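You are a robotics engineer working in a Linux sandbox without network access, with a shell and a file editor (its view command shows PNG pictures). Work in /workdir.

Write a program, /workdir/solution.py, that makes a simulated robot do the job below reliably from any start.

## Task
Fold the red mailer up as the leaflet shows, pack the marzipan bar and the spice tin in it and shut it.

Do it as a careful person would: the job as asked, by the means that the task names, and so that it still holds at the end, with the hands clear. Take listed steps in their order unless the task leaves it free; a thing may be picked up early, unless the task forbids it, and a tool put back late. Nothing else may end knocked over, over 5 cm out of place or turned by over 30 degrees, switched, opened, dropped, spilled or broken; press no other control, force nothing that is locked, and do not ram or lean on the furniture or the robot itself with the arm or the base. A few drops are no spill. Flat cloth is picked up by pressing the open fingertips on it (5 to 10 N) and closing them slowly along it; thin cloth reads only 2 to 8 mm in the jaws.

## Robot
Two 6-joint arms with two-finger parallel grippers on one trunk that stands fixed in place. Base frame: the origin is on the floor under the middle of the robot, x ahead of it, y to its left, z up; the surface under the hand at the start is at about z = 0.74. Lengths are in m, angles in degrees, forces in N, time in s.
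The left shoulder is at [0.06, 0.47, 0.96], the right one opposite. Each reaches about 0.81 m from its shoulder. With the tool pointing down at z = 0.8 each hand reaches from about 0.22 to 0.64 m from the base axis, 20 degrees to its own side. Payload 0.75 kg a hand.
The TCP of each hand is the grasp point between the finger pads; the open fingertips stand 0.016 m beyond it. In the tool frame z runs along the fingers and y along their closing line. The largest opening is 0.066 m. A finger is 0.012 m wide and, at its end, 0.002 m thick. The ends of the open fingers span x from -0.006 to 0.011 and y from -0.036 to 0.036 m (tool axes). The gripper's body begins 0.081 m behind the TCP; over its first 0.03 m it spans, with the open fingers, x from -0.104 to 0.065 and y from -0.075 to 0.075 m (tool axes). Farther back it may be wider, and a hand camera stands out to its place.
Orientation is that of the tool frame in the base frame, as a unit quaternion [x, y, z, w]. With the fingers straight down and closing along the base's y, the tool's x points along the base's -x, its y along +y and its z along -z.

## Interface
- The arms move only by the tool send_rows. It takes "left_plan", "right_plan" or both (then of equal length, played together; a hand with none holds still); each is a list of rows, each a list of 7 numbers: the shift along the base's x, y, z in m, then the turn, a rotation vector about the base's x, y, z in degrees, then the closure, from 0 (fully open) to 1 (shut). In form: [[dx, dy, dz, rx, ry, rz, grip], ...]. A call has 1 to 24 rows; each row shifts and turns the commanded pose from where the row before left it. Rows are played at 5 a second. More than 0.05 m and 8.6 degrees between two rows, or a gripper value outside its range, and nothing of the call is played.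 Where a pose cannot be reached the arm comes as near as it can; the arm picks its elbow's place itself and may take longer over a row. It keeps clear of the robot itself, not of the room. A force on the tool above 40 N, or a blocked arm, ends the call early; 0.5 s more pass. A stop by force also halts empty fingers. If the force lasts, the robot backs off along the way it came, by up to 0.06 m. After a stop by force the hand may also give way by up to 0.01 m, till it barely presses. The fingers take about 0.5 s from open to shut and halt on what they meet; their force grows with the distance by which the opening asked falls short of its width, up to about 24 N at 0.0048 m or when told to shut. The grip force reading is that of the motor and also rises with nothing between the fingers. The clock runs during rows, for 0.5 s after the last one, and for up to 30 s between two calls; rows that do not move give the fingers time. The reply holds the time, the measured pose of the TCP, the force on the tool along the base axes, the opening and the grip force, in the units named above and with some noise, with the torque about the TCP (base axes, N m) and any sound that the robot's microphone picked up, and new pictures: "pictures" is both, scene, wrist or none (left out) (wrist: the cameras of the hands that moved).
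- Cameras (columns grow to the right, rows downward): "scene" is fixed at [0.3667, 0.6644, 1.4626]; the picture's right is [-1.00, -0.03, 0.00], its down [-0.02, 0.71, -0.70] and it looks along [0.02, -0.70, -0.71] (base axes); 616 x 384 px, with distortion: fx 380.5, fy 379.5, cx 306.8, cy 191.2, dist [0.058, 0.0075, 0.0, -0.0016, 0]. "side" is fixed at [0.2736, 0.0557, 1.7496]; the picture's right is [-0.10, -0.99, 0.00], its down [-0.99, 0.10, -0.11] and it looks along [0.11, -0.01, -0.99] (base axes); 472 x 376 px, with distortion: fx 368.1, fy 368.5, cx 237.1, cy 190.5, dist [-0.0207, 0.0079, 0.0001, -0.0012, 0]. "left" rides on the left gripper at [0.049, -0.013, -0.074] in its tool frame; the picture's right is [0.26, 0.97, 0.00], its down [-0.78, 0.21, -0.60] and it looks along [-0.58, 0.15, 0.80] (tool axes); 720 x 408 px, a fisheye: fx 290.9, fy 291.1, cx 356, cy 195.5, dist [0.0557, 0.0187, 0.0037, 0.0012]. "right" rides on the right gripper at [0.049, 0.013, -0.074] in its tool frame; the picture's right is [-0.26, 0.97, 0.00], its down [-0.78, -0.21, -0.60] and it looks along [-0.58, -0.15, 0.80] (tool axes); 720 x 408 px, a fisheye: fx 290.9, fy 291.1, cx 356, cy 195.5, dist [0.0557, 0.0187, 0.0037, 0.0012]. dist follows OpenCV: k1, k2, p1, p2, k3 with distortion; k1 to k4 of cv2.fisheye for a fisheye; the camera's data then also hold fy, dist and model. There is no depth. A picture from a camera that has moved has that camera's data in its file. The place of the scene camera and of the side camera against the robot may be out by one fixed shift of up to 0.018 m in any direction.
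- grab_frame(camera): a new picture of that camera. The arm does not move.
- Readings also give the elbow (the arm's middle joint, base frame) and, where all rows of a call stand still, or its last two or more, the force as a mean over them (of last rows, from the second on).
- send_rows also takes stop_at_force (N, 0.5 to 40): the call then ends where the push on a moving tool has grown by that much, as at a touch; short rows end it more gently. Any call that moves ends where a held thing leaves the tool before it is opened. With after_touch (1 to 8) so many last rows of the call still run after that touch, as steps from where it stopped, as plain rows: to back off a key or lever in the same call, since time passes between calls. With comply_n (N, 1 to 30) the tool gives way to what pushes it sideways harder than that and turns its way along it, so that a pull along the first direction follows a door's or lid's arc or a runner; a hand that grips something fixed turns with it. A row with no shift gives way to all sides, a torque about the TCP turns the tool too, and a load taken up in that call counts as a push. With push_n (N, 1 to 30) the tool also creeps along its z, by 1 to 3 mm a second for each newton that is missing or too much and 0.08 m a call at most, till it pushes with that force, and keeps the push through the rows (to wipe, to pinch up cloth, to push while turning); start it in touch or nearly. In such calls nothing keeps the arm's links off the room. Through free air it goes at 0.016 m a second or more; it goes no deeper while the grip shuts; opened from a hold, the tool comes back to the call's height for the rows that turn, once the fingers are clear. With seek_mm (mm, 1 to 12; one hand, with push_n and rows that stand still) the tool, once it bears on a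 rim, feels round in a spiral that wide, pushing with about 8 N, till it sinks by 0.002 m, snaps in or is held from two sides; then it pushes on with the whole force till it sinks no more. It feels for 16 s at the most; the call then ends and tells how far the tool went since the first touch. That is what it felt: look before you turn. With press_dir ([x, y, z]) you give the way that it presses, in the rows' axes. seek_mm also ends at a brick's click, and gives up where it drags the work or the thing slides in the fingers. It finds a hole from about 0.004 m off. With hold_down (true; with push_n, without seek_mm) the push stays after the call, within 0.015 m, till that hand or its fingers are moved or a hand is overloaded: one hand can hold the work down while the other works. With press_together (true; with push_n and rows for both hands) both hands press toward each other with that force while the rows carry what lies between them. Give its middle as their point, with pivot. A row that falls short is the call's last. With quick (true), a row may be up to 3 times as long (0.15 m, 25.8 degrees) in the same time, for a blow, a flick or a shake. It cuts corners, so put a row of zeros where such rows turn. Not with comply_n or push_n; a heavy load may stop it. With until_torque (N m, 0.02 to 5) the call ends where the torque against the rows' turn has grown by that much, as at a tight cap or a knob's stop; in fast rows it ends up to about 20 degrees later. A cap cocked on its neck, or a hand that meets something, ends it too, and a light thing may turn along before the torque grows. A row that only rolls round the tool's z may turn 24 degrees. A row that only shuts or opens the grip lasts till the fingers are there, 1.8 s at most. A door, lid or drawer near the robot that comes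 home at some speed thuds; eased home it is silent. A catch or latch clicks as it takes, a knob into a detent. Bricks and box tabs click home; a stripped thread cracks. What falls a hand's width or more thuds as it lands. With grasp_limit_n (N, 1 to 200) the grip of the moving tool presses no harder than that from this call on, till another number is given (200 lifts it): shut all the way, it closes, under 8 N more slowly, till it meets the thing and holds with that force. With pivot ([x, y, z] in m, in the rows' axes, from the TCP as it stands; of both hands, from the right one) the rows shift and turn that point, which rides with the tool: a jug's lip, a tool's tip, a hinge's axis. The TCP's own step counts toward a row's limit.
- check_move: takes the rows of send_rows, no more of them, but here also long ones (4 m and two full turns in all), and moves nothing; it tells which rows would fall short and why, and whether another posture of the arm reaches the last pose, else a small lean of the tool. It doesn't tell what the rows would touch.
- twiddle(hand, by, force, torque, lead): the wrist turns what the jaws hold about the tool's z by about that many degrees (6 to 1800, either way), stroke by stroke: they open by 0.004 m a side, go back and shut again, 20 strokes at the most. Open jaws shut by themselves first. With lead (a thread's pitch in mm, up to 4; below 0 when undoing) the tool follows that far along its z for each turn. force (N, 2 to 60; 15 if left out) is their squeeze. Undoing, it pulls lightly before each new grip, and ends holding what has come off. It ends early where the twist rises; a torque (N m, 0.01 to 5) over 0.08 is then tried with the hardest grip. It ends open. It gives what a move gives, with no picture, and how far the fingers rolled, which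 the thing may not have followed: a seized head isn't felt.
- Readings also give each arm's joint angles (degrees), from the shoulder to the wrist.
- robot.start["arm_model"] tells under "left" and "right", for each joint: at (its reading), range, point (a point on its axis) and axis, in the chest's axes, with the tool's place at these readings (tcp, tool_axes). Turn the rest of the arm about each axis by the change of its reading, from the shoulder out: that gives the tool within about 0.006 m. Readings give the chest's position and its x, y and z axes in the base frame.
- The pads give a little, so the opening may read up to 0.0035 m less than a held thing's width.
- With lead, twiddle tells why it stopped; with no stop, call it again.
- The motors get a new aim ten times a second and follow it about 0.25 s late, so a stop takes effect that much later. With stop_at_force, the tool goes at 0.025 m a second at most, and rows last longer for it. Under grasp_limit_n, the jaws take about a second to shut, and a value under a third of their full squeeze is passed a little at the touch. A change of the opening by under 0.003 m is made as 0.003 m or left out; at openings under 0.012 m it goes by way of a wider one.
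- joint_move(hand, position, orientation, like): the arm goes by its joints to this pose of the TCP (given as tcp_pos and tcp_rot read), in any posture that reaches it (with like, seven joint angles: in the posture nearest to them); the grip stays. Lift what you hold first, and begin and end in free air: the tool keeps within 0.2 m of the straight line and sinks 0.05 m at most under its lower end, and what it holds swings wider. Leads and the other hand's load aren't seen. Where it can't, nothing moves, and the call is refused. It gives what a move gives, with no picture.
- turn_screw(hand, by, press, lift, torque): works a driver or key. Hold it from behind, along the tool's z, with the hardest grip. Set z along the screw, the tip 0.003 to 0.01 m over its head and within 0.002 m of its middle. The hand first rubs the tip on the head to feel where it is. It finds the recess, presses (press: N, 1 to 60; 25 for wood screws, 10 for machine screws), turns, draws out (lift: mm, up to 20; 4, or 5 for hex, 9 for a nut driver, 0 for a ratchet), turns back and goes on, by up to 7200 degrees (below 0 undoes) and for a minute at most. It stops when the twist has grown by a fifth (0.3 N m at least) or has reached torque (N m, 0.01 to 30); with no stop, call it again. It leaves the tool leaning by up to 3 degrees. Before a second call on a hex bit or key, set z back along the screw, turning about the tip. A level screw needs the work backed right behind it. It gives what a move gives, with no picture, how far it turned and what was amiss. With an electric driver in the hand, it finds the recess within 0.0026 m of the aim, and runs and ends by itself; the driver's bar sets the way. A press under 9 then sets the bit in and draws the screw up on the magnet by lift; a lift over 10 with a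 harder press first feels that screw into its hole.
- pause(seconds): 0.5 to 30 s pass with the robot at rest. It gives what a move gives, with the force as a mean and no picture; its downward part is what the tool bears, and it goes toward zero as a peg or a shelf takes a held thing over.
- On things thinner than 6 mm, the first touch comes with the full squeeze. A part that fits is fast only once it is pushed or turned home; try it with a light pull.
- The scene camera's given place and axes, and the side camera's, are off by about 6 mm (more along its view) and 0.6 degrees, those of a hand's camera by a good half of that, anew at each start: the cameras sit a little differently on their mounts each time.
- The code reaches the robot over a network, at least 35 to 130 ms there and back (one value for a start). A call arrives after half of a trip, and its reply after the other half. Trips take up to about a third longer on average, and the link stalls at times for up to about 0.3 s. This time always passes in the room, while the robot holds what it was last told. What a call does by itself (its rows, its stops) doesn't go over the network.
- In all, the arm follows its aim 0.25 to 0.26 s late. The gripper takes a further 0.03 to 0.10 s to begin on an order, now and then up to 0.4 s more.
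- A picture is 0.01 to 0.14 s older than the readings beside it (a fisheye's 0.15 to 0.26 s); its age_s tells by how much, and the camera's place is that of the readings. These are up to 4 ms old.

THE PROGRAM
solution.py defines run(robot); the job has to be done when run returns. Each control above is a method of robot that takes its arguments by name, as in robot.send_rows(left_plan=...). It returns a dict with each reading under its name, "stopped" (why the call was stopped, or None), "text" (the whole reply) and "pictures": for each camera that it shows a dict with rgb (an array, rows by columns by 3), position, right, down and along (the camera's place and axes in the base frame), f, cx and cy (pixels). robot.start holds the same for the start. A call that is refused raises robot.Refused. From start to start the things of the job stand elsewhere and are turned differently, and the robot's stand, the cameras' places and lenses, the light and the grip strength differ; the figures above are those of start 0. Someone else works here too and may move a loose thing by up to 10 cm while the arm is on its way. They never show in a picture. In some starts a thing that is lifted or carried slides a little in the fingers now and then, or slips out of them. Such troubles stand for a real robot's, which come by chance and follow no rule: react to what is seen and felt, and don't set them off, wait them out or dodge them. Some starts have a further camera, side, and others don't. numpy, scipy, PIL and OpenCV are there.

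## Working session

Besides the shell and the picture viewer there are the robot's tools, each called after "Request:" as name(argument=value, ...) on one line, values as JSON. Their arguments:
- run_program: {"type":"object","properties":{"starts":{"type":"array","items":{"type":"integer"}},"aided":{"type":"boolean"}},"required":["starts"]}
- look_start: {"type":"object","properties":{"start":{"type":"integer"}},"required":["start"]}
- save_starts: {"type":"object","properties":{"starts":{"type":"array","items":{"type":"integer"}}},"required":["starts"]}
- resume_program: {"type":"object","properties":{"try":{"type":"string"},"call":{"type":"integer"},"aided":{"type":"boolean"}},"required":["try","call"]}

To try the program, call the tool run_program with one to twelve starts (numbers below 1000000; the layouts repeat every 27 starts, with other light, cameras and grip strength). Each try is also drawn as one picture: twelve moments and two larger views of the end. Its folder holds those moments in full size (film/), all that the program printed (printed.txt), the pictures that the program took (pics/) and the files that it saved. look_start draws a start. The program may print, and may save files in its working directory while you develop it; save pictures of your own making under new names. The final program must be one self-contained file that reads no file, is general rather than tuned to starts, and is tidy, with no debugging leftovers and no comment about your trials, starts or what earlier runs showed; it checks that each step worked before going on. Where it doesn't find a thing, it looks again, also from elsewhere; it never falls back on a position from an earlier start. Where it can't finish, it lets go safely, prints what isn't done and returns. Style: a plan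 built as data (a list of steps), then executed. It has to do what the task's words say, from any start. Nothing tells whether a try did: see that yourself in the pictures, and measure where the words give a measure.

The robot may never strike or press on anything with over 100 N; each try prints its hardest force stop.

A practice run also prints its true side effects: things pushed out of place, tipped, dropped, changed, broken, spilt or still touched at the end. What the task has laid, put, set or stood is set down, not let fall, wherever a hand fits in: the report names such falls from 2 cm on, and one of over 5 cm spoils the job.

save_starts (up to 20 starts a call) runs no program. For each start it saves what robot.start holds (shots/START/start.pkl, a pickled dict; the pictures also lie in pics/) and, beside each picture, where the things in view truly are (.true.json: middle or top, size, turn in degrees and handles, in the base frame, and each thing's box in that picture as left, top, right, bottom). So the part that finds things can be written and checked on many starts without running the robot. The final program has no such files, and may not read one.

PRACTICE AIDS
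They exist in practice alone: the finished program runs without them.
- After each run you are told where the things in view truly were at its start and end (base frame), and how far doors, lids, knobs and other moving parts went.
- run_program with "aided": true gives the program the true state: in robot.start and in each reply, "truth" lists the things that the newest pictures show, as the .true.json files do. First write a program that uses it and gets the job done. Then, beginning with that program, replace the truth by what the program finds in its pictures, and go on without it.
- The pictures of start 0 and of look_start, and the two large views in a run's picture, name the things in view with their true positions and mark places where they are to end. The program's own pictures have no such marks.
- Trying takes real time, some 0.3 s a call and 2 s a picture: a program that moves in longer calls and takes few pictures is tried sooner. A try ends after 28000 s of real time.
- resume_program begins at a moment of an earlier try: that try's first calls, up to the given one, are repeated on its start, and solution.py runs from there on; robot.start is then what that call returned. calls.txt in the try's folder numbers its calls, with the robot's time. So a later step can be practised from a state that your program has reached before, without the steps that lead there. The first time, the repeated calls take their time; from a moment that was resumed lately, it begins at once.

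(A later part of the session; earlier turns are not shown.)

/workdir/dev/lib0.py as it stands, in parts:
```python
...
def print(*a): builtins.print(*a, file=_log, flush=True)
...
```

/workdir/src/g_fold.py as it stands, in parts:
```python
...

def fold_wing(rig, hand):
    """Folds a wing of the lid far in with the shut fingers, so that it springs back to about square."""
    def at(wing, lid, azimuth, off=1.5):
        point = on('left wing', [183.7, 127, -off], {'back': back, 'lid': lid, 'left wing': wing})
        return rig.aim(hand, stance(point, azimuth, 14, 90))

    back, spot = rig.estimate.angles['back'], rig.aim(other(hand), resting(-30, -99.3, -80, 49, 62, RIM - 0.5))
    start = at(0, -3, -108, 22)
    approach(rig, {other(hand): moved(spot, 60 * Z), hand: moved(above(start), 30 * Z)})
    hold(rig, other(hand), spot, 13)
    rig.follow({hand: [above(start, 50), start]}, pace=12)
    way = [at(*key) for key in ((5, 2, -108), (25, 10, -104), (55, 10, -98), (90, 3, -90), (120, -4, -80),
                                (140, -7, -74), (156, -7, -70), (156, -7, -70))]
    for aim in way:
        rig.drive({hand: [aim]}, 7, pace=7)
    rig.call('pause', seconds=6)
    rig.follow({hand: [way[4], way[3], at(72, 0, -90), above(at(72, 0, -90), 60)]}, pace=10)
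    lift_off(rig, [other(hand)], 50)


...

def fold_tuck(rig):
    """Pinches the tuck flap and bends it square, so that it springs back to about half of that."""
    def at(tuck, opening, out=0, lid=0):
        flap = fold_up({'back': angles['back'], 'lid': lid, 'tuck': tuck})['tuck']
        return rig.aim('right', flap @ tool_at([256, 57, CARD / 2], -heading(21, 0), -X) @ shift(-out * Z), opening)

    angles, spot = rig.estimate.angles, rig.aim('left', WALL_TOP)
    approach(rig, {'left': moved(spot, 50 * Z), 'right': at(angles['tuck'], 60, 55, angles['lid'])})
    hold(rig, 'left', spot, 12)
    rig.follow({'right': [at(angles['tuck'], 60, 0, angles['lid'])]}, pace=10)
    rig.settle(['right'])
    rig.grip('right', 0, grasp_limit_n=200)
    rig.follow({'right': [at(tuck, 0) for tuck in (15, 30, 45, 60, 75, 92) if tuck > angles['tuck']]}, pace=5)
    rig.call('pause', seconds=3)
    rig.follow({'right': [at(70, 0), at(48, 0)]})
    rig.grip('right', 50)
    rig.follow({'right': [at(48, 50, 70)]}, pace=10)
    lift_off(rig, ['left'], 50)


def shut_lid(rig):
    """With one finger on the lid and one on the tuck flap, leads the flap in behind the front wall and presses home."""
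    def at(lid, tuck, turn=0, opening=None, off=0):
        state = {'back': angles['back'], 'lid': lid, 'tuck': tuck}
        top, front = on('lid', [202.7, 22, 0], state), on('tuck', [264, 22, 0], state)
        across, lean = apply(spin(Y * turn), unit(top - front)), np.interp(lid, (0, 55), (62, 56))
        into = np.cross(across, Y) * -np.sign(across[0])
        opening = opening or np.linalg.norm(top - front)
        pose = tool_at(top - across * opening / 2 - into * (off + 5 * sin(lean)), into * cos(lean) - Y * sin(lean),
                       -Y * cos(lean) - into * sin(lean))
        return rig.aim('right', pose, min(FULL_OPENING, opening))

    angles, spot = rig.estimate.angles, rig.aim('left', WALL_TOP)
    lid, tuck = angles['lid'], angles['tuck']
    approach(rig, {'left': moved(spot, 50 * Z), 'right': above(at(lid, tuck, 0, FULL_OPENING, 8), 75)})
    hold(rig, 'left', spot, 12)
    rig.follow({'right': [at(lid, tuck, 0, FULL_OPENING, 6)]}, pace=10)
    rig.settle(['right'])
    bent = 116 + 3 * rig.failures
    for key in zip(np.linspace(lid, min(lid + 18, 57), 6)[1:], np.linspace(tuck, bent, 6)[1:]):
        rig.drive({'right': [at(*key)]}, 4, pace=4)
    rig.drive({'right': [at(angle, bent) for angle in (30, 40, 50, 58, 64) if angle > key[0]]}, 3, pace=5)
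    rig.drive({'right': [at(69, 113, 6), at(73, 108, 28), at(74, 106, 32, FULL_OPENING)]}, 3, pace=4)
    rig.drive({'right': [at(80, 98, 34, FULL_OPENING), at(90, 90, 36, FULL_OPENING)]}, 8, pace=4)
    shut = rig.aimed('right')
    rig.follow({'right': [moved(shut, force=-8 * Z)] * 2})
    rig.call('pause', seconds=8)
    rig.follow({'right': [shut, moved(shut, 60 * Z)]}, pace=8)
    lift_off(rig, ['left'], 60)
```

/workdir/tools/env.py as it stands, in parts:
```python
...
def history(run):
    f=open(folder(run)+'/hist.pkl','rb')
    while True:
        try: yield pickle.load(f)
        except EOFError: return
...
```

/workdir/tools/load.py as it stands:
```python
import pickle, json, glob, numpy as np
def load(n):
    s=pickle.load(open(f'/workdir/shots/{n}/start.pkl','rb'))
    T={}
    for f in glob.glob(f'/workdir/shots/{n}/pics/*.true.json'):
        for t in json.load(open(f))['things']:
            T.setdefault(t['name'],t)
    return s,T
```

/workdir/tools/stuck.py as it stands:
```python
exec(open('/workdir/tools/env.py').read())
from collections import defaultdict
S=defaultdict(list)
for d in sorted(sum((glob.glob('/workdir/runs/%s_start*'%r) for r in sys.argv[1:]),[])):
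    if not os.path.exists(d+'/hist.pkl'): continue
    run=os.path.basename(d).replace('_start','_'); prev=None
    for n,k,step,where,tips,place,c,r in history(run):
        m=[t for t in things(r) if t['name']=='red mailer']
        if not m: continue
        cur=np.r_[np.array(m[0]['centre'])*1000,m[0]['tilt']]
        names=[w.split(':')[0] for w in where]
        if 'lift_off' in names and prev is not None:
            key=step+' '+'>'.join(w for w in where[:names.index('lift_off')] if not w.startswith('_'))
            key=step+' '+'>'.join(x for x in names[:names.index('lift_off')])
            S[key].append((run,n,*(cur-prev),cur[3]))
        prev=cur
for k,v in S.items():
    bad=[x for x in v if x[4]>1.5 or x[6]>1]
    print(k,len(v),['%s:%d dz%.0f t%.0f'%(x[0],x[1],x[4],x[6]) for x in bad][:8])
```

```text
truly, parts that move: red mailer right outer wall turns from 90 (shut) to 0 (open) degrees: -0 at the start, -0.1 to 90.6 on the way, 89.6 at the end; red mailer right wall top turns from 90 (shut) to 0 (open) degrees: 0 at the start, 0 to 110.9 on the way, 94.4 at the end; red mailer right inner wall turns from 90 (shut) to 0 (open) degrees: 0 at the start, 0 to 110.9 on the way, 85.3 at the end; red mailer right front ear turns from 90 (shut) to 0 (open) degrees: -0 at the start, -18.7 to 160.4 on the way, 89.5 at the end; red mailer right back ear turns from 90 (shut) to 0 (open) degrees: 0 at the start, -10.2 to 162.6 on the way, 89.5 at the end; red mailer left outer wall turns from 90 (shut) to 0 (open) degrees: -0 at the start, -0.1 to 90.5 on the way, 89.6 at the end; red mailer left wall top turns from 90 (shut) to 0 (open) degrees: 0 at the start, 0 to 104.9 on the way, 93.4 at the end; red mailer left back ear turns from 90 (shut) to 0 (open) degrees: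 0 at the start, -24.2 to 162.9 on the way, 89.5 at the end
The mailer is folded, packed and shut.

start 1026: the program ran to its end; ended at 1398 s after 767 calls; force stops 0; side effects: none; picture: runs/068_start1026/film.png
truly, at the start (base frame, m): red mailer middle [0.317, 0.01, 0.741], turned -112.0 degrees; marzipan bar middle [0.408, 0.322, 0.749], turned -23.0 degrees; red mailer inside top [0.321, 0.008, 0.743], turned -112.0 degrees; spice tin middle [0.473, -0.269, 0.749], turned -147.0 degrees; red mailer left inner wall middle [0.393, 0.194, 0.741], turned to 0.0 degrees (shut 90.0, open 0.0); red mailer left wall top middle [0.38, 0.162, 0.741], turned to 0.0 degrees (shut 90.0, open 0.0); red mailer left outer wall middle [0.367, 0.13, 0.741], turned to -0.0 degrees (shut 90.0, open 0.0); red mailer left front ear middle [0.283, 0.154, 0.741], turned to -0.0 degrees (shut 90.0, open 0.0); red mailer right outer wall middle [0.268, -0.11, 0.741], turned to -0.0 degrees (shut 90.0, open 0.0); red mailer right wall top middle [0.254, -0.143, 0.741], turned to 0.0 degrees (shut 90.0, open 0.0); red mailer right back ear middle [0.352, -0.134, 0.741], turned to 0.0 degrees (shut 90.0, open 0.0); red mailer right front ear middle [0.191, -0.068, 0.741], turned to -0.0 degrees (shut 90.0, open 0.0); red mailer left back ear middle [0.443, 0.088, 0.741], turned to 0.0 degrees (shut 90.0, open 0.0); red mailer right inner wall middle [0.241, -0.174, 0.741], turned to 0.0 degrees (shut 90.0, open 0.0); red mailer back wall middle [0.399, -0.024, 0.741], turned to -0.0 degrees (shut 90.0, open 0.0); red mailer front wall middle [0.236, 0.043, 0.741], turned to 0.0 degrees (shut 90.0, open 0.0)
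truly, at the end (base frame, m): red mailer middle [0.404, 0.004, 0.741], turned -89.0 degrees; marzipan bar middle [0.411, 0.004, 0.77], turned -90.0 degrees; red mailer inside top [0.408, 0.004, 0.743], turned -89.0 degrees; spice tin middle [0.405, 0.003, 0.752], turned 2.0 degrees; red mailer left wall top middle [0.402, 0.099, 0.804], turned to 93.8 degrees (shut 90.0, open 0.0); red mailer right wall top middle [0.406, -0.092, 0.805], turned to 82.5 degrees (shut 90.0, open 0.0); red mailer left outer wall middle [0.402, 0.102, 0.773], turned to 89.6 degrees (shut 90.0, open 0.0); red mailer right outer wall middle [0.406, -0.095, 0.773], turned to 89.6 degrees (shut 90.0, open 0.0); red mailer left front ear middle [0.37, 0.098, 0.772], turned to 89.5 degrees (shut 90.0, open 0.0); red mailer left back ear middle [0.433, 0.099, 0.771], turned to 89.5 degrees (shut 90.0, open 0.0); red mailer left inner wall middle [0.402, 0.095, 0.773], turned to 85.5 degrees (shut 90.0, open 0.0); red mailer right front ear middle [0.374, -0.092, 0.772], turned to 89.7 degrees (shut 90.0, open 0.0); red mailer right inner wall middle [0.406, -0.088, 0.774], turned to 96.8 degrees (shut 90.0, open 0.0); red mailer left lid wing middle [0.403, 0.09, 0.779], turned to 92.2 degrees (shut 90.0, open 0.0); red mailer right lid wing middle [0.407, -0.082, 0.779], turned to 94.0 degrees (shut 90.0, open 0.0); red mailer lid middle [0.404, 0.004, 0.802], turned to 91.3 degrees (shut 90.0, open 0.0)
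truly, parts that move: red mailer left inner wall turns from 90 (shut) to 0 (open) degrees: 0 at the start, -0.1 to 110.8 on the way, 85.5 at the end; red mailer left wall top turns from 90 (shut) to 0 (open) degrees: 0 at the start, 0 to 102.7 on the way, 93.8 at the end; red mailer left outer wall turns from 90 (shut) to 0 (open) degrees: -0 at the start, -0.1 to 90.4 on the way, 89.6 at the end; red mailer left front ear turns from 90 (shut) to 0 (open) degrees: -0 at the start, -13.8 to 168 on the way, 89.5 at the end; red mailer right outer wall turns from 90 (shut) to 0 (open) degrees: -0 at the start, -0.1 to 90.5 on the way, 89.6 at the end; red mailer right wall top turns from 90 (shut) to 0 (open) degrees: 0 at the start, 0 to 104.6 on the way, 82.5 at the end; red mailer right back ear turns from 90 (shut) to 0 (open) degrees: 0 at the start, -9.8 to 162.2 on the way, 89.9 at the end; red mailer right front ear turns from 90 (shut) to 0 (open) degrees: -0 at the start, -13.8 to 163 on the way, 89.7 at the end
The mailer is folded, packed and shut.

start 1027: the program ran to its end; ended at 1544 s after 825 calls; force stops 0; side effects: none; picture: runs/068_start1027/film.png
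truly, at the start (base frame, m): red mailer middle [0.327, 0.06, 0.741], turned -57.0 degrees; marzipan bar middle [0.321, 0.303, 0.749], turned 7.0 degrees; red mailer inside top [0.331, 0.062, 0.743], turned -57.0 degrees; spice tin middle [0.476, -0.29, 0.749], turned -137.0 degrees; red mailer right front ear middle [0.321, -0.088, 0.741], turned to -0.0 degrees (shut 90.0, open 0.0); red mailer right outer wall middle [0.399, -0.049, 0.741], turned to -0.0 degrees (shut 90.0, open 0.0); red mailer right wall top middle [0.418, -0.078, 0.741], turned to 0.0 degrees (shut 90.0, open 0.0); red mailer right inner wall middle [0.437, -0.106, 0.741], turned to 0.0 degrees (shut 90.0, open 0.0); red mailer front wall middle [0.254, 0.011, 0.741], turned to 0.0 degrees (shut 90.0, open 0.0); red mailer right back ear middle [0.466, 0.008, 0.741], turned to 0.0 degrees (shut 90.0, open 0.0); red mailer left back ear middle [0.333, 0.208, 0.741], turned to 0.0 degrees (shut 90.0, open 0.0); red mailer left outer wall middle [0.256, 0.168, 0.741], turned to -0.0 degrees (shut 90.0, open 0.0); red mailer back wall middle [0.401, 0.108, 0.741], turned to -0.0 degrees (shut 90.0, open 0.0); red mailer left wall top middle [0.236, 0.197, 0.741], turned to 0.0 degrees (shut 90.0, open 0.0); red mailer left front ear middle [0.189, 0.112, 0.741], turned to -0.0 degrees (shut 90.0, open 0.0); red mailer left inner wall middle [0.218, 0.226, 0.741], turned to 0.0 degrees (shut 90.0, open 0.0)
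truly, at the end (base frame, m): red mailer middle [0.403, 0.001, 0.741], turned -87.0 degrees; marzipan bar middle [0.411, -0.003, 0.77], turned -89.0 degrees; red mailer inside top [0.407, 0.001, 0.743], turned -87.0 degrees; spice tin middle [0.405, 0.001, 0.752], turned 3.0 degrees; red mailer left wall top middle [0.399, 0.096, 0.804], turned to 93.6 degrees (shut 90.0, open 0.0); red mailer right wall top middle [0.407, -0.094, 0.805], turned to 87.4 degrees (shut 90.0, open 0.0); red mailer left outer wall middle [0.398, 0.1, 0.773], turned to 89.6 degrees (shut 90.0, open 0.0); red mailer right outer wall middle [0.407, -0.097, 0.773], turned to 89.6 degrees (shut 90.0, open 0.0); red mailer left back ear middle [0.429, 0.098, 0.771], turned to 89.5 degrees (shut 90.0, open 0.0); red mailer left inner wall middle [0.399, 0.092, 0.773], turned to 85.8 degrees (shut 90.0, open 0.0); red mailer left front ear middle [0.367, 0.095, 0.772], turned to 89.5 degrees (shut 90.0, open 0.0); red mailer right front ear middle [0.375, -0.095, 0.772], turned to 89.7 degrees (shut 90.0, open 0.0); red mailer left lid wing middle [0.4, 0.086, 0.779], turned to 94.1 degrees (shut 90.0, open 0.0); red mailer right inner wall middle [0.407, -0.09, 0.774], turned to 92.0 degrees (shut 90.0, open 0.0); red mailer right back ear middle [0.438, -0.092, 0.771], turned to 89.9 degrees (shut 90.0, open 0.0); red mailer right lid wing middle [0.408, -0.083, 0.779], turned to 97.1 degrees (shut 90.0, open 0.0)
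truly, parts that move: red mailer right front ear turns from 90 (shut) to 0 (open) degrees: -0 at the start, -16.4 to 161.5 on the way, 89.7 at the end; red mailer right outer wall turns from 90 (shut) to 0 (open) degrees: -0 at the start, -0.1 to 90.7 on the way, 89.6 at the end; red mailer right wall top turns from 90 (shut) to 0 (open) degrees: 0 at the start, 0 to 104.4 on the way, 87.4 at the end; red mailer right inner wall turns from 90 (shut) to 0 (open) degrees: 0 at the start, 0 to 111.9 on the way, 92 at the end; red mailer front wall turns from 90 (shut) to 0 (open) degrees: 0 at the start, 0 to 142.4 on the way, 89.4 at the end; red mailer right back ear turns from 90 (shut) to 0 (open) degrees: 0 at the start, -10.5 to 165.5 on the way, 89.9 at the end; red mailer left back ear turns from 90 (shut) to 0 (open) degrees: 0 at the start, -24.4 to 166.4 on the way, 89.5 at the end; red mailer left outer wall turns from 90 (shut) to 0 (open) degrees: -0 at the start, -0.1 to 90.5 on the way, 89.6 at the end
The mailer is folded, packed and shut.

start 1028: the program ran to its end; ended at 1416 s after 731 calls; force stops 0; side effects: none; picture: runs/068_start1028/film.png
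truly, at the start (base frame, m): red mailer middle [0.359, -0.001, 0.741], turned -89.0 degrees; marzipan bar middle [0.412, 0.306, 0.749], turned 13.0 degrees; red mailer inside top [0.363, -0.001, 0.743], turned -89.0 degrees; spice tin middle [0.264, -0.357, 0.749], turned 166.0 degrees; red mailer right inner wall middle [0.362, -0.2, 0.741], turned to 0.0 degrees (shut 90.0, open 0.0); red mailer right wall top middle [0.361, -0.166, 0.741], turned to 0.0 degrees (shut 90.0, open 0.0); red mailer left wall top middle [0.356, 0.164, 0.741], turned to 0.0 degrees (shut 90.0, open 0.0); red mailer left outer wall middle [0.357, 0.129, 0.741], turned to -0.0 degrees (shut 90.0, open 0.0); red mailer left front ear middle [0.27, 0.118, 0.741], turned to -0.0 degrees (shut 90.0, open 0.0); red mailer right outer wall middle [0.361, -0.131, 0.741], turned to -0.0 degrees (shut 90.0, open 0.0); red mailer left inner wall middle [0.356, 0.198, 0.741], turned to 0.0 degrees (shut 90.0, open 0.0); red mailer right back ear middle [0.447, -0.12, 0.741], turned to 0.0 degrees (shut 90.0, open 0.0); red mailer right front ear middle [0.274, -0.122, 0.741], turned to -0.0 degrees (shut 90.0, open 0.0); red mailer left back ear middle [0.443, 0.12, 0.741], turned to 0.0 degrees (shut 90.0, open 0.0); red mailer front wall middle [0.271, -0.002, 0.741], turned to 0.0 degrees (shut 90.0, open 0.0); red mailer right lid wing middle [0.535, -0.109, 0.741], turned to 0.0 degrees (shut 90.0, open 0.0)
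truly, at the end (base frame, m): red mailer middle [0.401, -0.001, 0.741], turned -91.0 degrees; marzipan bar middle [0.408, 0.001, 0.77], turned 89.0 degrees; red mailer inside top [0.405, -0.001, 0.743], turned -91.0 degrees; spice tin middle [0.402, -0.004, 0.752], turned 179.0 degrees; red mailer left wall top middle [0.403, 0.094, 0.804], turned to 93.4 degrees (shut 90.0, open 0.0); red mailer right wall top middle [0.399, -0.096, 0.804], turned to 93.8 degrees (shut 90.0, open 0.0); red mailer right outer wall middle [0.399, -0.1, 0.773], turned to 89.6 degrees (shut 90.0, open 0.0); red mailer left outer wall middle [0.404, 0.097, 0.773], turned to 89.6 degrees (shut 90.0, open 0.0); red mailer right front ear middle [0.367, -0.096, 0.772], turned to 89.5 degrees (shut 90.0, open 0.0); red mailer left front ear middle [0.372, 0.095, 0.772], turned to 89.5 degrees (shut 90.0, open 0.0); red mailer right back ear middle [0.43, -0.097, 0.771], turned to 89.5 degrees (shut 90.0, open 0.0); red mailer right inner wall middle [0.399, -0.093, 0.773], turned to 85.6 degrees (shut 90.0, open 0.0); red mailer left back ear middle [0.434, 0.093, 0.771], turned to 89.5 degrees (shut 90.0, open 0.0); red mailer left inner wall middle [0.403, 0.09, 0.773], turned to 85.9 degrees (shut 90.0, open 0.0); red mailer right lid wing middle [0.4, -0.088, 0.779], turned to 91.9 degrees (shut 90.0, open 0.0); red mailer left lid wing middle [0.404, 0.085, 0.779], turned to 91.8 degrees (shut 90.0, open 0.0)
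truly, parts that move: red mailer right inner wall turns from 90 (shut) to 0 (open) degrees: 0 at the start, 0 to 110.6 on the way, 85.6 at the end; red mailer right wall top turns from 90 (shut) to 0 (open) degrees: 0 at the start, 0 to 104.1 on the way, 93.8 at the end; red mailer left wall top turns from 90 (shut) to 0 (open) degrees: 0 at the start, 0 to 104.6 on the way, 93.4 at the end; red mailer left outer wall turns from 90 (shut) to 0 (open) degrees: -0 at the start, -0.1 to 90.4 on the way, 89.6 at the end; red mailer left front ear turns from 90 (shut) to 0 (open) degrees: -0 at the start, -19.1 to 165.8 on the way, 89.5 at the end; red mailer right outer wall turns from 90 (shut) to 0 (open) degrees: -0 at the start, -0.1 to 90.6 on the way, 89.6 at the end; red mailer left inner wall turns from 90 (shut) to 0 (open) degrees: 0 at the start, -0.1 to 111.3 on the way, 85.9 at the end; red mailer right back ear turns from 90 (shut) to 0 (open) degrees: 0 at the start, -9.7 to 161.7 on the way, 89.5 at the end
The mailer is folded, packed and shut.

start 1031: the program ran to its end; ended at 1339 s after 717 calls; force stops 0; side effects: none; picture: runs/068_start1031/film.png
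truly, at the start (base frame, m): red mailer middle [0.318, -0.026, 0.741], turned -97.0 degrees; marzipan bar middle [0.429, 0.366, 0.749], turned -17.0 degrees; red mailer inside top [0.322, -0.026, 0.743], turned -97.0 degrees; spice tin middle [0.494, -0.296, 0.749], turned 163.0 degrees; red mailer left inner wall middle [0.341, 0.172, 0.741], turned to 0.0 degrees (shut 90.0, open 0.0); red mailer left wall top middle [0.337, 0.138, 0.741], turned to 0.0 degrees (shut 90.0, open 0.0); red mailer left outer wall middle [0.333, 0.103, 0.741], turned to -0.0 degrees (shut 90.0, open 0.0); red mailer left back ear middle [0.418, 0.083, 0.741], turned to 0.0 degrees (shut 90.0, open 0.0); red mailer left lid wing middle [0.504, 0.063, 0.741], turned to 0.0 degrees (shut 90.0, open 0.0); red mailer left front ear middle [0.246, 0.104, 0.741], turned to -0.0 degrees (shut 90.0, open 0.0); red mailer back wall middle [0.405, -0.036, 0.741], turned to -0.0 degrees (shut 90.0, open 0.0); red mailer lid middle [0.491, -0.046, 0.741], turned to -0.0 degrees (shut 90.0, open 0.0); red mailer front wall middle [0.231, -0.015, 0.741], turned to 0.0 degrees (shut 90.0, open 0.0); red mailer right outer wall middle [0.302, -0.155, 0.741], turned to -0.0 degrees (shut 90.0, open 0.0); red mailer right wall top middle [0.298, -0.189, 0.741], turned to 0.0 degrees (shut 90.0, open 0.0); red mailer right inner wall middle [0.294, -0.223, 0.741], turned to 0.0 degrees (shut 90.0, open 0.0)
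truly, at the end (base frame, m): red mailer middle [0.403, 0.002, 0.741], turned -90.0 degrees; marzipan bar middle [0.41, 0.004, 0.77], turned -90.0 degrees; red mailer inside top [0.407, 0.002, 0.743], turned -90.0 degrees; spice tin middle [0.405, 0.001, 0.752], turned -179.0 degrees; red mailer right wall top middle [0.404, -0.093, 0.804], turned to 92.9 degrees (shut 90.0, open 0.0); red mailer left wall top middle [0.402, 0.097, 0.804], turned to 93.4 degrees (shut 90.0, open 0.0); red mailer right outer wall middle [0.404, -0.097, 0.773], turned to 89.6 degrees (shut 90.0, open 0.0); red mailer left outer wall middle [0.402, 0.1, 0.773], turned to 89.6 degrees (shut 90.0, open 0.0); red mailer right front ear middle [0.372, -0.094, 0.772], turned to 89.7 degrees (shut 90.0, open 0.0); red mailer right inner wall middle [0.404, -0.09, 0.773], turned to 86.4 degrees (shut 90.0, open 0.0); red mailer right back ear middle [0.435, -0.093, 0.771], turned to 89.6 degrees (shut 90.0, open 0.0); red mailer left front ear middle [0.37, 0.097, 0.772], turned to 89.5 degrees (shut 90.0, open 0.0); red mailer left back ear middle [0.433, 0.097, 0.771], turned to 89.5 degrees (shut 90.0, open 0.0); red mailer left inner wall middle [0.402, 0.093, 0.773], turned to 85.9 degrees (shut 90.0, open 0.0); red mailer right lid wing middle [0.405, -0.083, 0.779], turned to 95.3 degrees (shut 90.0, open 0.0); red mailer left lid wing middle [0.403, 0.088, 0.779], turned to 92.2 degrees (shut 90.0, open 0.0)
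truly, parts that move: red mailer left inner wall turns from 90 (shut) to 0 (open) degrees: 0 at the start, -0.1 to 114.4 on the way, 85.9 at the end; red mailer left wall top turns from 90 (shut) to 0 (open) degrees: 0 at the start, 0 to 105.4 on the way, 93.4 at the end; red mailer left outer wall turns from 90 (shut) to 0 (open) degrees: -0 at the start, -0.1 to 90.5 on the way, 89.6 at the end; red mailer left back ear turns from 90 (shut) to 0 (open) degrees: 0 at the start, -24.1 to 164.5 on the way, 89.5 at the end; red mailer left lid wing turns from 90 (shut) to 0 (open) degrees: 0 at the start, 0 to 156.4 on the way, 92.2 at the end; red mailer left front ear turns from 90 (shut) to 0 (open) degrees: -0 at the start, -11.6 to 167 on the way, 89.5 at the end; red mailer back wall turns from 90 (shut) to 0 (open) degrees: -0 at the start, -0 to 146.5 on the way, 91.2 at the end; red mailer lid turns from 90 (shut) to 0 (open) degrees: -0 at the start, -5 to 91.3 on the way, 91.2 at the end
The mailer is folded, packed and shut.

start 1033: the program ran to its end; ended at 1371 s after 728 calls; force stops 0; side effects: none; picture: runs/068_start1033/film.png
truly, at the start (base frame, m): red mailer middle [0.325, 0.012, 0.741], turned -103.0 degrees; marzipan bar middle [0.474, 0.358, 0.749], turned -26.0 degrees; red mailer inside top [0.329, 0.011, 0.743], turned -103.0 degrees; spice tin middle [0.499, -0.32, 0.749], turned 155.0 degrees; red mailer right outer wall middle [0.296, -0.114, 0.741], turned to -0.0 degrees (shut 90.0, open 0.0); red mailer right back ear middle [0.382, -0.125, 0.741], turned to 0.0 degrees (shut 90.0, open 0.0); red mailer right wall top middle [0.288, -0.148, 0.741], turned to 0.0 degrees (shut 90.0, open 0.0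); red mailer right inner wall middle [0.28, -0.182, 0.741], turned to 0.0 degrees (shut 90.0, open 0.0); red mailer left outer wall middle [0.355, 0.139, 0.741], turned to -0.0 degrees (shut 90.0, open 0.0); red mailer left front ear middle [0.268, 0.149, 0.741], turned to -0.0 degrees (shut 90.0, open 0.0); red mailer left wall top middle [0.363, 0.173, 0.741], turned to 0.0 degrees (shut 90.0, open 0.0); red mailer left inner wall middle [0.371, 0.206, 0.741], turned to 0.0 degrees (shut 90.0, open 0.0); red mailer right front ear middle [0.214, -0.085, 0.741], turned to -0.0 degrees (shut 90.0, open 0.0); red mailer back wall middle [0.411, -0.008, 0.741], turned to -0.0 degrees (shut 90.0, open 0.0); red mailer right lid wing middle [0.47, -0.135, 0.741], turned to 0.0 degrees (shut 90.0, open 0.0); red mailer left back ear middle [0.437, 0.109, 0.741], turned to 0.0 degrees (shut 90.0, open 0.0)
truly, at the end (base frame, m): red mailer middle [0.398, 0.004, 0.741], turned -90.0 degrees; marzipan bar middle [0.404, 0.003, 0.77], turned -90.0 degrees; red mailer inside top [0.402, 0.004, 0.743], turned -90.0 degrees; spice tin middle [0.399, 0.002, 0.752], turned -179.0 degrees; red mailer left wall top middle [0.398, 0.099, 0.804], turned to 93.6 degrees (shut 90.0, open 0.0); red mailer right wall top middle [0.398, -0.091, 0.804], turned to 93.8 degrees (shut 90.0, open 0.0); red mailer left outer wall middle [0.397, 0.102, 0.773], turned to 89.6 degrees (shut 90.0, open 0.0); red mailer right outer wall middle [0.398, -0.095, 0.773], turned to 89.6 degrees (shut 90.0, open 0.0); red mailer left front ear middle [0.366, 0.099, 0.772], turned to 89.5 degrees (shut 90.0, open 0.0); red mailer left back ear middle [0.428, 0.099, 0.771], turned to 89.5 degrees (shut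 90.0, open 0.0); red mailer left inner wall middle [0.398, 0.095, 0.773], turned to 85.7 degrees (shut 90.0, open 0.0); red mailer right front ear middle [0.366, -0.091, 0.772], turned to 89.6 degrees (shut 90.0, open 0.0); red mailer right inner wall middle [0.398, -0.087, 0.773], turned to 85.6 degrees (shut 90.0, open 0.0); red mailer right back ear middle [0.429, -0.091, 0.771], turned to 89.5 degrees (shut 90.0, open 0.0); red mailer left lid wing middle [0.399, 0.09, 0.779], turned to 92.7 degrees (shut 90.0, open 0.0); red mailer right lid wing middle [0.399, -0.081, 0.779], turned to 94.3 degrees (shut 90.0, open 0.0)
truly, parts that move: red mailer right outer wall turns from 90 (shut) to 0 (open) degrees: -0 at the start, -0 to 90.8 on the way, 89.6 at the end; red mailer right back ear turns from 90 (shut) to 0 (open) degrees: 0 at the start, -10.5 to 162.4 on the way, 89.5 at the end; red mailer right wall top turns from 90 (shut) to 0 (open) degrees: 0 at the start, 0 to 106.9 on the way, 93.8 at the end; red mailer right inner wall turns from 90 (shut) to 0 (open) degrees: 0 at the start, 0 to 111.2 on the way, 85.6 at the end; red mailer left outer wall turns from 90 (shut) to 0 (open) degrees: -0 at the start, -0.1 to 90.5 on the way, 89.6 at the end; red mailer left front ear turns from 90 (shut) to 0 (open) degrees: -0 at the start, -10.2 to 165.6 on the way, 89.5 at the end; red mailer left wall top turns from 90 (shut) to 0 (open) degrees: 0 at the start, 0 to 106.7 on the way, 93.6 at the end; red mailer left inner wall turns from 90 (shut) to 0 (open) degrees: 0 at the start, -0.1 to 110.8 on the way, 85.7 at the end
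The mailer is folded, packed and shut.

start 1035: the program ran to its end; ended at 1350 s after 723 calls; force stops 0; side effects: none; picture: runs/068_start1035/film.png
truly, at the start (base frame, m): red mailer middle [0.357, -0.051, 0.741], turned -81.0 degrees; marzipan bar middle [0.482, 0.229, 0.749], turned 23.0 degrees; red mailer inside top [0.36, -0.05, 0.743], turned -81.0 degrees; spice tin middle [0.288, -0.376, 0.749], turned 177.0 degrees; red mailer left outer wall middle [0.336, 0.078, 0.741], turned to -0.0 degrees (shut 90.0, open 0.0); red mailer right inner wall middle [0.388, -0.247, 0.741], turned to 0.0 degrees (shut 90.0, open 0.0); red mailer right wall top middle [0.383, -0.213, 0.741], turned to 0.0 degrees (shut 90.0, open 0.0); red mailer left wall top middle [0.33, 0.112, 0.741], turned to 0.0 degrees (shut 90.0, open 0.0); red mailer right outer wall middle [0.377, -0.179, 0.741], turned to -0.0 degrees (shut 90.0, open 0.0); red mailer left back ear middle [0.423, 0.082, 0.741], turned to 0.0 degrees (shut 90.0, open 0.0); red mailer left inner wall middle [0.325, 0.146, 0.741], turned to 0.0 degrees (shut 90.0, open 0.0); red mailer left front ear middle [0.252, 0.054, 0.741], turned to -0.0 degrees (shut 90.0, open 0.0); red mailer right back ear middle [0.461, -0.155, 0.741], turned to 0.0 degrees (shut 90.0, open 0.0); red mailer back wall middle [0.444, -0.036, 0.741], turned to -0.0 degrees (shut 90.0, open 0.0); red mailer front wall middle [0.27, -0.065, 0.741], turned to 0.0 degrees (shut 90.0, open 0.0); red mailer right front ear middle [0.29, -0.183, 0.741], turned to -0.0 degrees (shut 90.0, open 0.0)
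truly, at the end (base frame, m): red mailer middle [0.411, 0.001, 0.741], turned -89.0 degrees; marzipan bar middle [0.416, 0.005, 0.77], turned 91.0 degrees; red mailer inside top [0.415, 0.001, 0.743], turned -89.0 degrees; spice tin middle [0.414, 0.0, 0.752], turned -179.0 degrees; red mailer right wall top middle [0.413, -0.094, 0.804], turned to 93.3 degrees (shut 90.0, open 0.0); red mailer left wall top middle [0.409, 0.096, 0.804], turned to 93.4 degrees (shut 90.0, open 0.0); red mailer right outer wall middle [0.414, -0.097, 0.773], turned to 89.6 degrees (shut 90.0, open 0.0); red mailer left outer wall middle [0.409, 0.1, 0.773], turned to 89.6 degrees (shut 90.0, open 0.0); red mailer right front ear middle [0.382, -0.095, 0.772], turned to 89.7 degrees (shut 90.0, open 0.0); red mailer right inner wall middle [0.413, -0.09, 0.773], turned to 86.0 degrees (shut 90.0, open 0.0); red mailer right back ear middle [0.444, -0.093, 0.771], turned to 89.9 degrees (shut 90.0, open 0.0); red mailer left front ear middle [0.377, 0.095, 0.772], turned to 89.5 degrees (shut 90.0, open 0.0); red mailer right lid wing middle [0.414, -0.085, 0.779], turned to 92.9 degrees (shut 90.0, open 0.0); red mailer left inner wall middle [0.409, 0.092, 0.773], turned to 85.9 degrees (shut 90.0, open 0.0); red mailer left back ear middle [0.44, 0.097, 0.771], turned to 89.5 degrees (shut 90.0, open 0.0); red mailer left lid wing middle [0.41, 0.087, 0.779], turned to 93.0 degrees (shut 90.0, open 0.0)
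truly, parts that move: red mailer left outer wall turns from 90 (shut) to 0 (open) degrees: -0 at the start, -0.1 to 90.4 on the way, 89.6 at the end; red mailer right inner wall turns from 90 (shut) to 0 (open) degrees: 0 at the start, 0 to 113.3 on the way, 86 at the end; red mailer right wall top turns from 90 (shut) to 0 (open) degrees: 0 at the start, 0 to 104.6 on the way, 93.3 at the end; red mailer left wall top turns from 90 (shut) to 0 (open) degrees: 0 at the start, 0 to 104.8 on the way, 93.4 at the end; red mailer right outer wall turns from 90 (shut) to 0 (open) degrees: -0 at the start, -0.1 to 90.6 on the way, 89.6 at the end; red mailer left back ear turns from 90 (shut) to 0 (open) degrees: 0 at the start, -24.5 to 163.5 on the way, 89.5 at the end; red mailer left inner wall turns from 90 (shut) to 0 (open) degrees: 0 at the start, -0.1 to 113.4 on the way, 85.9 at the end; red mailer left front ear turns from 90 (shut) to 0 (open) degrees: -0 at the start, -13.4 to 169.3 on the way, 89.5 at the end
The mailer is folded, packed and shut.

start 1039: the program ran to its end; ended at 1408 s after 737 calls; force stops 0; side effects: none; picture: runs/068_start1039/film.png
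truly, at the start (base frame, m): red mailer middle [0.301, -0.014, 0.741], turned -105.0 degrees; marzipan bar middle [0.452, 0.33, 0.749], turned -2.0 degrees; red mailer inside top [0.305, -0.015, 0.743], turned -105.0 degrees; spice tin middle [0.315, -0.372, 0.749], turned -132.0 degrees; red mailer right back ear middle [0.355, -0.152, 0.741], turned to 0.0 degrees (shut 90.0, open 0.0); red mailer right lid wing middle [0.443, -0.164, 0.741], turned to 0.0 degrees (shut 90.0, open 0.0); red mailer right wall top middle [0.26, -0.173, 0.741], turned to 0.0 degrees (shut 90.0, open 0.0); red mailer right inner wall middle [0.251, -0.206, 0.741], turned to 0.0 degrees (shut 90.0, open 0.0); red mailer right outer wall middle [0.269, -0.14, 0.741], turned to -0.0 degrees (shut 90.0, open 0.0); red mailer back wall middle [0.387, -0.036, 0.741], turned to -0.0 degrees (shut 90.0, open 0.0); red mailer lid middle [0.47, -0.058, 0.741], turned to -0.0 degrees (shut 90.0, open 0.0); red mailer right front ear middle [0.187, -0.108, 0.741], turned to -0.0 degrees (shut 90.0, open 0.0); red mailer left front ear middle [0.248, 0.124, 0.741], turned to -0.0 degrees (shut 90.0, open 0.0); red mailer left outer wall middle [0.334, 0.112, 0.741], turned to -0.0 degrees (shut 90.0, open 0.0); red mailer left wall top middle [0.343, 0.146, 0.741], turned to 0.0 degrees (shut 90.0, open 0.0); red mailer left inner wall middle [0.351, 0.179, 0.741], turned to 0.0 degrees (shut 90.0, open 0.0)
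truly, at the end (base frame, m): red mailer middle [0.405, -0.002, 0.741], turned -92.0 degrees; marzipan bar middle [0.411, 0.001, 0.77], turned -92.0 degrees; red mailer inside top [0.409, -0.002, 0.743], turned -92.0 degrees; spice tin middle [0.406, -0.003, 0.752], turned 178.0 degrees; red mailer right wall top middle [0.402, -0.097, 0.804], turned to 93.4 degrees (shut 90.0, open 0.0); red mailer left wall top middle [0.407, 0.093, 0.804], turned to 92.0 degrees (shut 90.0, open 0.0); red mailer right outer wall middle [0.402, -0.1, 0.773], turned to 89.6 degrees (shut 90.0, open 0.0); red mailer left outer wall middle [0.407, 0.097, 0.773], turned to 89.6 degrees (shut 90.0, open 0.0); red mailer left front ear middle [0.376, 0.094, 0.772], turned to 89.5 degrees (shut 90.0, open 0.0); red mailer right back ear middle [0.433, -0.098, 0.771], turned to 89.5 degrees (shut 90.0, open 0.0); red mailer right front ear middle [0.37, -0.096, 0.772], turned to 89.6 degrees (shut 90.0, open 0.0); red mailer right inner wall middle [0.402, -0.093, 0.773], turned to 86.0 degrees (shut 90.0, open 0.0); red mailer left inner wall middle [0.407, 0.089, 0.773], turned to 87.4 degrees (shut 90.0, open 0.0); red mailer left back ear middle [0.438, 0.092, 0.771], turned to 89.5 degrees (shut 90.0, open 0.0); red mailer left lid wing middle [0.408, 0.085, 0.779], turned to 90.7 degrees (shut 90.0, open 0.0); red mailer right lid wing middle [0.404, -0.087, 0.779], turned to 94.3 degrees (shut 90.0, open 0.0)
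truly, parts that move: red mailer right back ear turns from 90 (shut) to 0 (open) degrees: 0 at the start, -11.1 to 163.5 on the way, 89.5 at the end; red mailer right lid wing turns from 90 (shut) to 0 (open) degrees: 0 at the start, 0 to 160.1 on the way, 94.3 at the end; red mailer right wall top turns from 90 (shut) to 0 (open) degrees: 0 at the start, 0 to 103.9 on the way, 93.4 at the end; red mailer right inner wall turns from 90 (shut) to 0 (open) degrees: 0 at the start, 0 to 113.4 on the way, 86 at the end; red mailer right outer wall turns from 90 (shut) to 0 (open) degrees: -0 at the start, -0 to 90.6 on the way, 89.6 at the end; red mailer back wall turns from 90 (shut) to 0 (open) degrees: -0 at the start, -0 to 146.8 on the way, 91.2 at the end; red mailer lid turns from 90 (shut) to 0 (open) degrees: -0 at the start, -4.9 to 91.4 on the way, 91.4 at the end; red mailer right front ear turns from 90 (shut) to 0 (open) degrees: -0 at the start, -12.3 to 163.3 on the way, 89.6 at the end
The mailer is folded, packed and shut.

start 1043: the program ran to its end; ended at 1409 s after 771 calls; force stops 0; side effects: none; picture: runs/068_start1043/film.png
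truly, at the start (base frame, m): red mailer middle [0.338, 0.022, 0.741], turned -118.0 degrees; marzipan bar middle [0.302, 0.323, 0.749], turned -22.0 degrees; red mailer inside top [0.342, 0.02, 0.743], turned -118.0 degrees; spice tin middle [0.471, -0.23, 0.749], turned -178.0 degrees; red mailer right outer wall middle [0.277, -0.092, 0.741], turned to -0.0 degrees (shut 90.0, open 0.0); red mailer right wall top middle [0.26, -0.123, 0.741], turned to 0.0 degrees (shut 90.0, open 0.0); red mailer right front ear middle [0.205, -0.043, 0.741], turned to -0.0 degrees (shut 90.0, open 0.0); red mailer right inner wall middle [0.244, -0.153, 0.741], turned to 0.0 degrees (shut 90.0, open 0.0); red mailer right back ear middle [0.358, -0.124, 0.741], turned to 0.0 degrees (shut 90.0, open 0.0); red mailer left inner wall middle [0.432, 0.198, 0.741], turned to 0.0 degrees (shut 90.0, open 0.0); red mailer left wall top middle [0.416, 0.167, 0.741], turned to 0.0 degrees (shut 90.0, open 0.0); red mailer front wall middle [0.261, 0.064, 0.741], turned to 0.0 degrees (shut 90.0, open 0.0); red mailer left outer wall middle [0.4, 0.137, 0.741], turned to -0.0 degrees (shut 90.0, open 0.0); red mailer back wall middle [0.416, -0.019, 0.741], turned to -0.0 degrees (shut 90.0, open 0.0); red mailer left front ear middle [0.319, 0.169, 0.741], turned to -0.0 degrees (shut 90.0, open 0.0); red mailer left back ear middle [0.471, 0.087, 0.741], turned to 0.0 degrees (shut 90.0, open 0.0)
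truly, at the end (base frame, m): red mailer middle [0.408, 0.002, 0.741], turned -92.0 degrees; marzipan bar middle [0.408, -0.002, 0.77], turned -92.0 degrees; red mailer inside top [0.412, 0.002, 0.743], turned -92.0 degrees; spice tin middle [0.409, 0.0, 0.752], turned 178.0 degrees; red mailer left wall top middle [0.41, 0.097, 0.804], turned to 94.7 degrees (shut 90.0, open 0.0); red mailer right wall top middle [0.405, -0.093, 0.804], turned to 93.5 degrees (shut 90.0, open 0.0); red mailer left outer wall middle [0.41, 0.1, 0.773], turned to 89.6 degrees (shut 90.0, open 0.0); red mailer right outer wall middle [0.405, -0.097, 0.773], turned to 89.6 degrees (shut 90.0, open 0.0); red mailer left front ear middle [0.378, 0.098, 0.772], turned to 89.5 degrees (shut 90.0, open 0.0); red mailer left inner wall middle [0.41, 0.093, 0.773], turned to 84.8 degrees (shut 90.0, open 0.0); red mailer left back ear middle [0.441, 0.096, 0.771], turned to 89.5 degrees (shut 90.0, open 0.0); red mailer right front ear middle [0.373, -0.092, 0.772], turned to 89.6 degrees (shut 90.0, open 0.0); red mailer right inner wall middle [0.405, -0.089, 0.773], turned to 85.8 degrees (shut 90.0, open 0.0); red mailer left lid wing middle [0.411, 0.087, 0.779], turned to 94.8 degrees (shut 90.0, open 0.0); red mailer right lid wing middle [0.406, -0.083, 0.779], turned to 94.7 degrees (shut 90.0, open 0.0); red mailer lid middle [0.408, 0.002, 0.802], turned to 91.4 degrees (shut 90.0, open 0.0)
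truly, parts that move: red mailer right outer wall turns from 90 (shut) to 0 (open) degrees: -0 at the start, -0.1 to 90.7 on the way, 89.6 at the end; red mailer right wall top turns from 90 (shut) to 0 (open) degrees: 0 at the start, 0 to 102.7 on the way, 93.5 at the end; red mailer right front ear turns from 90 (shut) to 0 (open) degrees: -0 at the start, -14.2 to 166.4 on the way, 89.6 at the end; red mailer right inner wall turns from 90 (shut) to 0 (open) degrees: 0 at the start, -0.1 to 110.1 on the way, 85.8 at the end; red mailer right back ear turns from 90 (shut) to 0 (open) degrees: 0 at the start, -8.9 to 161.1 on the way, 89.5 at the end; red mailer left inner wall turns from 90 (shut) to 0 (open) degrees: 0 at the start, -0.1 to 110.6 on the way, 84.8 at the end; red mailer left wall top turns from 90 (shut) to 0 (open) degrees: 0 at the start, 0 to 111.2 on the way, 94.7 at the end; red mailer front wall turns from 90 (shut) to 0 (open) degrees: 0 at the start, 0 to 141.8 on the way, 89.4 at the end
The mailer is folded, packed and shut.

start 1047: the program ran to its end; ended at 1349 s after 727 calls; force stops 0; side effects: none; picture: runs/068_start1047/film.png
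truly, at the start (base frame, m): red mailer middle [0.318, 0.035, 0.741], turned -93.0 degrees; marzipan bar middle [0.519, 0.273, 0.749], turned 11.0 degrees; red mailer inside top [0.322, 0.034, 0.743], turned -93.0 degrees; spice tin middle [0.44, -0.331, 0.749], turned 166.0 degrees; red mailer left outer wall middle [0.323, 0.164, 0.741], turned to -0.0 degrees (shut 90.0, open 0.0); red mailer left wall top middle [0.325, 0.199, 0.741], turned to 0.0 degrees (shut 90.0, open 0.0); red mailer left back ear middle [0.41, 0.151, 0.741], turned to 0.0 degrees (shut 90.0, open 0.0); red mailer left front ear middle [0.236, 0.158, 0.741], turned to -0.0 degrees (shut 90.0, open 0.0); red mailer left inner wall middle [0.326, 0.234, 0.741], turned to 0.0 degrees (shut 90.0, open 0.0); red mailer back wall middle [0.406, 0.031, 0.741], turned to -0.0 degrees (shut 90.0, open 0.0); red mailer front wall middle [0.23, 0.039, 0.741], turned to 0.0 degrees (shut 90.0, open 0.0); red mailer right inner wall middle [0.309, -0.164, 0.741], turned to 0.0 degrees (shut 90.0, open 0.0); red mailer right wall top middle [0.31, -0.13, 0.741], turned to 0.0 degrees (shut 90.0, open 0.0); red mailer right outer wall middle [0.312, -0.095, 0.741], turned to -0.0 degrees (shut 90.0, open 0.0); red mailer left lid wing middle [0.497, 0.137, 0.741], turned to 0.0 degrees (shut 90.0, open 0.0); red mailer right back ear middle [0.399, -0.089, 0.741], turned to 0.0 degrees (shut 90.0, open 0.0)
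truly, at the end (base frame, m): red mailer middle [0.403, 0.002, 0.741], turned -90.0 degrees; marzipan bar middle [0.408, 0.002, 0.77], turned 90.0 degrees; spice tin middle [0.406, -0.002, 0.752], turned 0.0 degrees; red mailer right wall top middle [0.403, -0.094, 0.804], turned to 93.7 degrees (shut 90.0, open 0.0); red mailer left wall top middle [0.402, 0.097, 0.804], turned to 93.1 degrees (shut 90.0, open 0.0); red mailer right outer wall middle [0.403, -0.097, 0.773], turned to 89.6 degrees (shut 90.0, open 0.0); red mailer left outer wall middle [0.402, 0.1, 0.773], turned to 89.6 degrees (shut 90.0, open 0.0); red mailer left front ear middle [0.371, 0.097, 0.772], turned to 89.5 degrees (shut 90.0, open 0.0); red mailer right front ear middle [0.372, -0.094, 0.772], turned to 89.5 degrees (shut 90.0, open 0.0); red mailer right back ear middle [0.434, -0.093, 0.771], turned to 89.5 degrees (shut 90.0, open 0.0); red mailer right inner wall middle [0.403, -0.09, 0.773], turned to 85.6 degrees (shut 90.0, open 0.0); red mailer left inner wall middle [0.402, 0.093, 0.773], turned to 86.3 degrees (shut 90.0, open 0.0); red mailer left back ear middle [0.433, 0.097, 0.771], turned to 89.5 degrees (shut 90.0, open 0.0); red mailer left lid wing middle [0.404, 0.088, 0.779], turned to 92.0 degrees (shut 90.0, open 0.0); red mailer lid middle [0.403, 0.002, 0.802], turned to 91.5 degrees (shut 90.0, open 0.0); red mailer tuck flap middle [0.349, 0.001, 0.772], turned to 88.1 degrees (shut 90.0, open 0.0)
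truly, parts that move: red mailer left outer wall turns from 90 (shut) to 0 (open) degrees: -0 at the start, -0.1 to 90.5 on the way, 89.6 at the end; red mailer left wall top turns from 90 (shut) to 0 (open) degrees: 0 at the start, 0 to 105.6 on the way, 93.1 at the end; red mailer left back ear turns from 90 (shut) to 0 (open) degrees: 0 at the start, -22.6 to 165 on the way, 89.5 at the end; red mailer left front ear turns from 90 (shut) to 0 (open) degrees: -0 at the start, -15.5 to 171 on the way, 89.5 at the end; red mailer left inner wall turns from 90 (shut) to 0 (open) degrees: 0 at the start, -0.1 to 112 on the way, 86.3 at the end; red mailer back wall turns from 90 (shut) to 0 (open) degrees: -0 at the start, -0 to 145.9 on the way, 91.2 at the end; red mailer front wall turns from 90 (shut) to 0 (open) degrees: 0 at the start, 0 to 142.2 on the way, 89.4 at the end; red mailer right inner wall turns from 90 (shut) to 0 (open) degrees: 0 at the start, 0 to 115.3 on the way, 85.6 at the end
The mailer is folded, packed and shut.
```

```bash
cd /workdir; rm -rf backup/src_ctx14a; cp -r src backup/src_ctx14a; cat src/[a-y]_*.py > backup/final_v3.py; grep -H "AMISS\|TEXT\|REFUSED\|pressed\|route" runs/068_start*/log.txt | grep -v "heard" | cut -c6-190; grep -h END runs/068_start*/log.txt | sed -E 's/ (L|R)(be|fe|i|o|t)=[0-9.]+//g'; python3 tools/stuck.py 068 | grep -v "\[\]"; python3 - <<'E'
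exec(open('/workdir/tools/env.py').read())
for d in sorted(glob.glob('/workdir/runs/068_start*')):
    run=os.path.basename(d).replace('_start','_'); out=[]
    for n,k,step,where,tips,place,c,r in history(run):
        names=[w.split(':')[0] for w in where]
        if names[0] in('fold_wing','fold_tuck','shut_lid') and k=='pause':
            h='right' if 'left' in step else 'left'; t=tips[h][0]; out.append('%s %.0f,%.1f,%.1f |'%(names[0][5:],t[0],abs(t[1]),t[2]))
    print(run,*out)
E
```

```text
068_start1027/log.txt:    pressed 721 ('l', array([0.8, 0.4, -0.8])) ('r', array([-4.2, 0.0, 0.3]))
068_start1027/log.txt:   TEXT 803 stopped in row 3 (right hand): the held thing left the tool; the commanded pose is now the measured one
068_start1028/log.txt:   TEXT 415 stopped in row 3 (right hand): the held thing left the tool; the commanded pose is now the measured one
068_start1028/log.txt:    pressed 446 ('r', array([-4.3, -0.0, -1.4]))
068_start1033/log.txt:   TEXT 708 stopped in row 3 (right hand): the held thing left the tool; the commanded pose is now the measured one
068_start1039/log.txt:   TEXT 418 stopped in row 3 (right hand): the held thing left the tool; the commanded pose is now the measured one
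068_start1039/log.txt:   TEXT 516 stopped in row 3 (left hand): the held thing left the tool; the commanded pose is now the measured one
END 732 1358.9 (404,-6,741 y-2 t0) Lw=90.0 Rw=93.0
END 767 1397.7 (404,4,741 y1 t0) Lw=92.2 Rw=94.0 lid=91.3
END 825 1544.0 (403,1,741 y3 t0) Lw=94.1 Rw=97.1
END 731 1416.0 (401,-1,741 y-1 t0) Lw=91.8 Rw=91.9
END 717 1339.2 (403,2,741 y0 t0) Lw=92.2 Rw=95.3
END 728 1371.1 (398,4,741 y0 t0) Lw=92.7 Rw=94.3
END 723 1349.9 (411,1,741 y1 t0) Lw=93.0 Rw=92.9
END 737 1407.8 (405,-2,741 y-2 t0) Lw=90.7 Rw=94.3
END 771 1409.2 (408,2,741 y-2 t0) Lw=94.8 Rw=94.7
END 727 1348.3 (403,2,741 y0 t0) Lw=92.0 Rw=93.5
END 741 1412.1 (405,-3,741 y0 t0) Lw=94.7 Rw=94.1
END 751 1421.0 (416,7,741 y2 t0) Lw=94.9 Rw=93.2
068_1018 wing -30,98.2,66.4 | wing -30,97.3,65.5 | tuck -26,95.3,65.5 | lid -26,95.9,65.6 |
068_1026 wing -33,99.6,65.9 | wing -30,99.9,67.6 | tuck -24,94.8,66.5 | lid -25,94.9,66.3 |
068_1027 wing -32,96.7,67.1 | wing -29,99.2,66.7 | tuck -24,94.9,65.1 | lid -26,99.3,65.8 |
068_1028 wing -33,98.7,65.3 | wing -30,96.6,66.5 | tuck -25,96.4,64.6 | lid -27,95.7,65.3 |
068_1031 wing -32,99.1,65.7 | wing -31,98.6,67.0 | tuck -26,95.6,65.7 | lid -25,96.4,65.6 |
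068_1033 wing -31,98.9,66.4 | wing -30,97.8,66.6 | tuck -25,96.8,65.8 | lid -24,98.6,65.3 |
068_1035 wing -32,98.7,66.5 | wing -33,99.1,66.4 | tuck -26,95.4,65.6 | lid -26,96.5,65.2 |
068_1039 wing -32,97.5,66.2 | wing -32,96.6,65.9 | tuck -25,94.6,65.7 | lid -25,95.4,65.8 |
068_1043 wing -33,95.2,64.6 | wing -30,98.4,66.6 | tuck -25,94.0,65.9 | lid -25,94.3,65.8 |
068_1047 wing -33,97.5,66.5 | wing -33,98.4,66.1 | tuck -27,96.1,66.1 | lid -26,96.6,66.1 |
068_1050 wing -33,99.5,65.9 | wing -30,98.8,66.5 | tuck -24,94.7,66.5 | lid -26,94.8,66.5 |
068_1052 wing -33,98.9,67.0 | wing -31,97.7,66.8 | tuck -25,95.2,66.2 | lid -25,95.6,66.1 |
```

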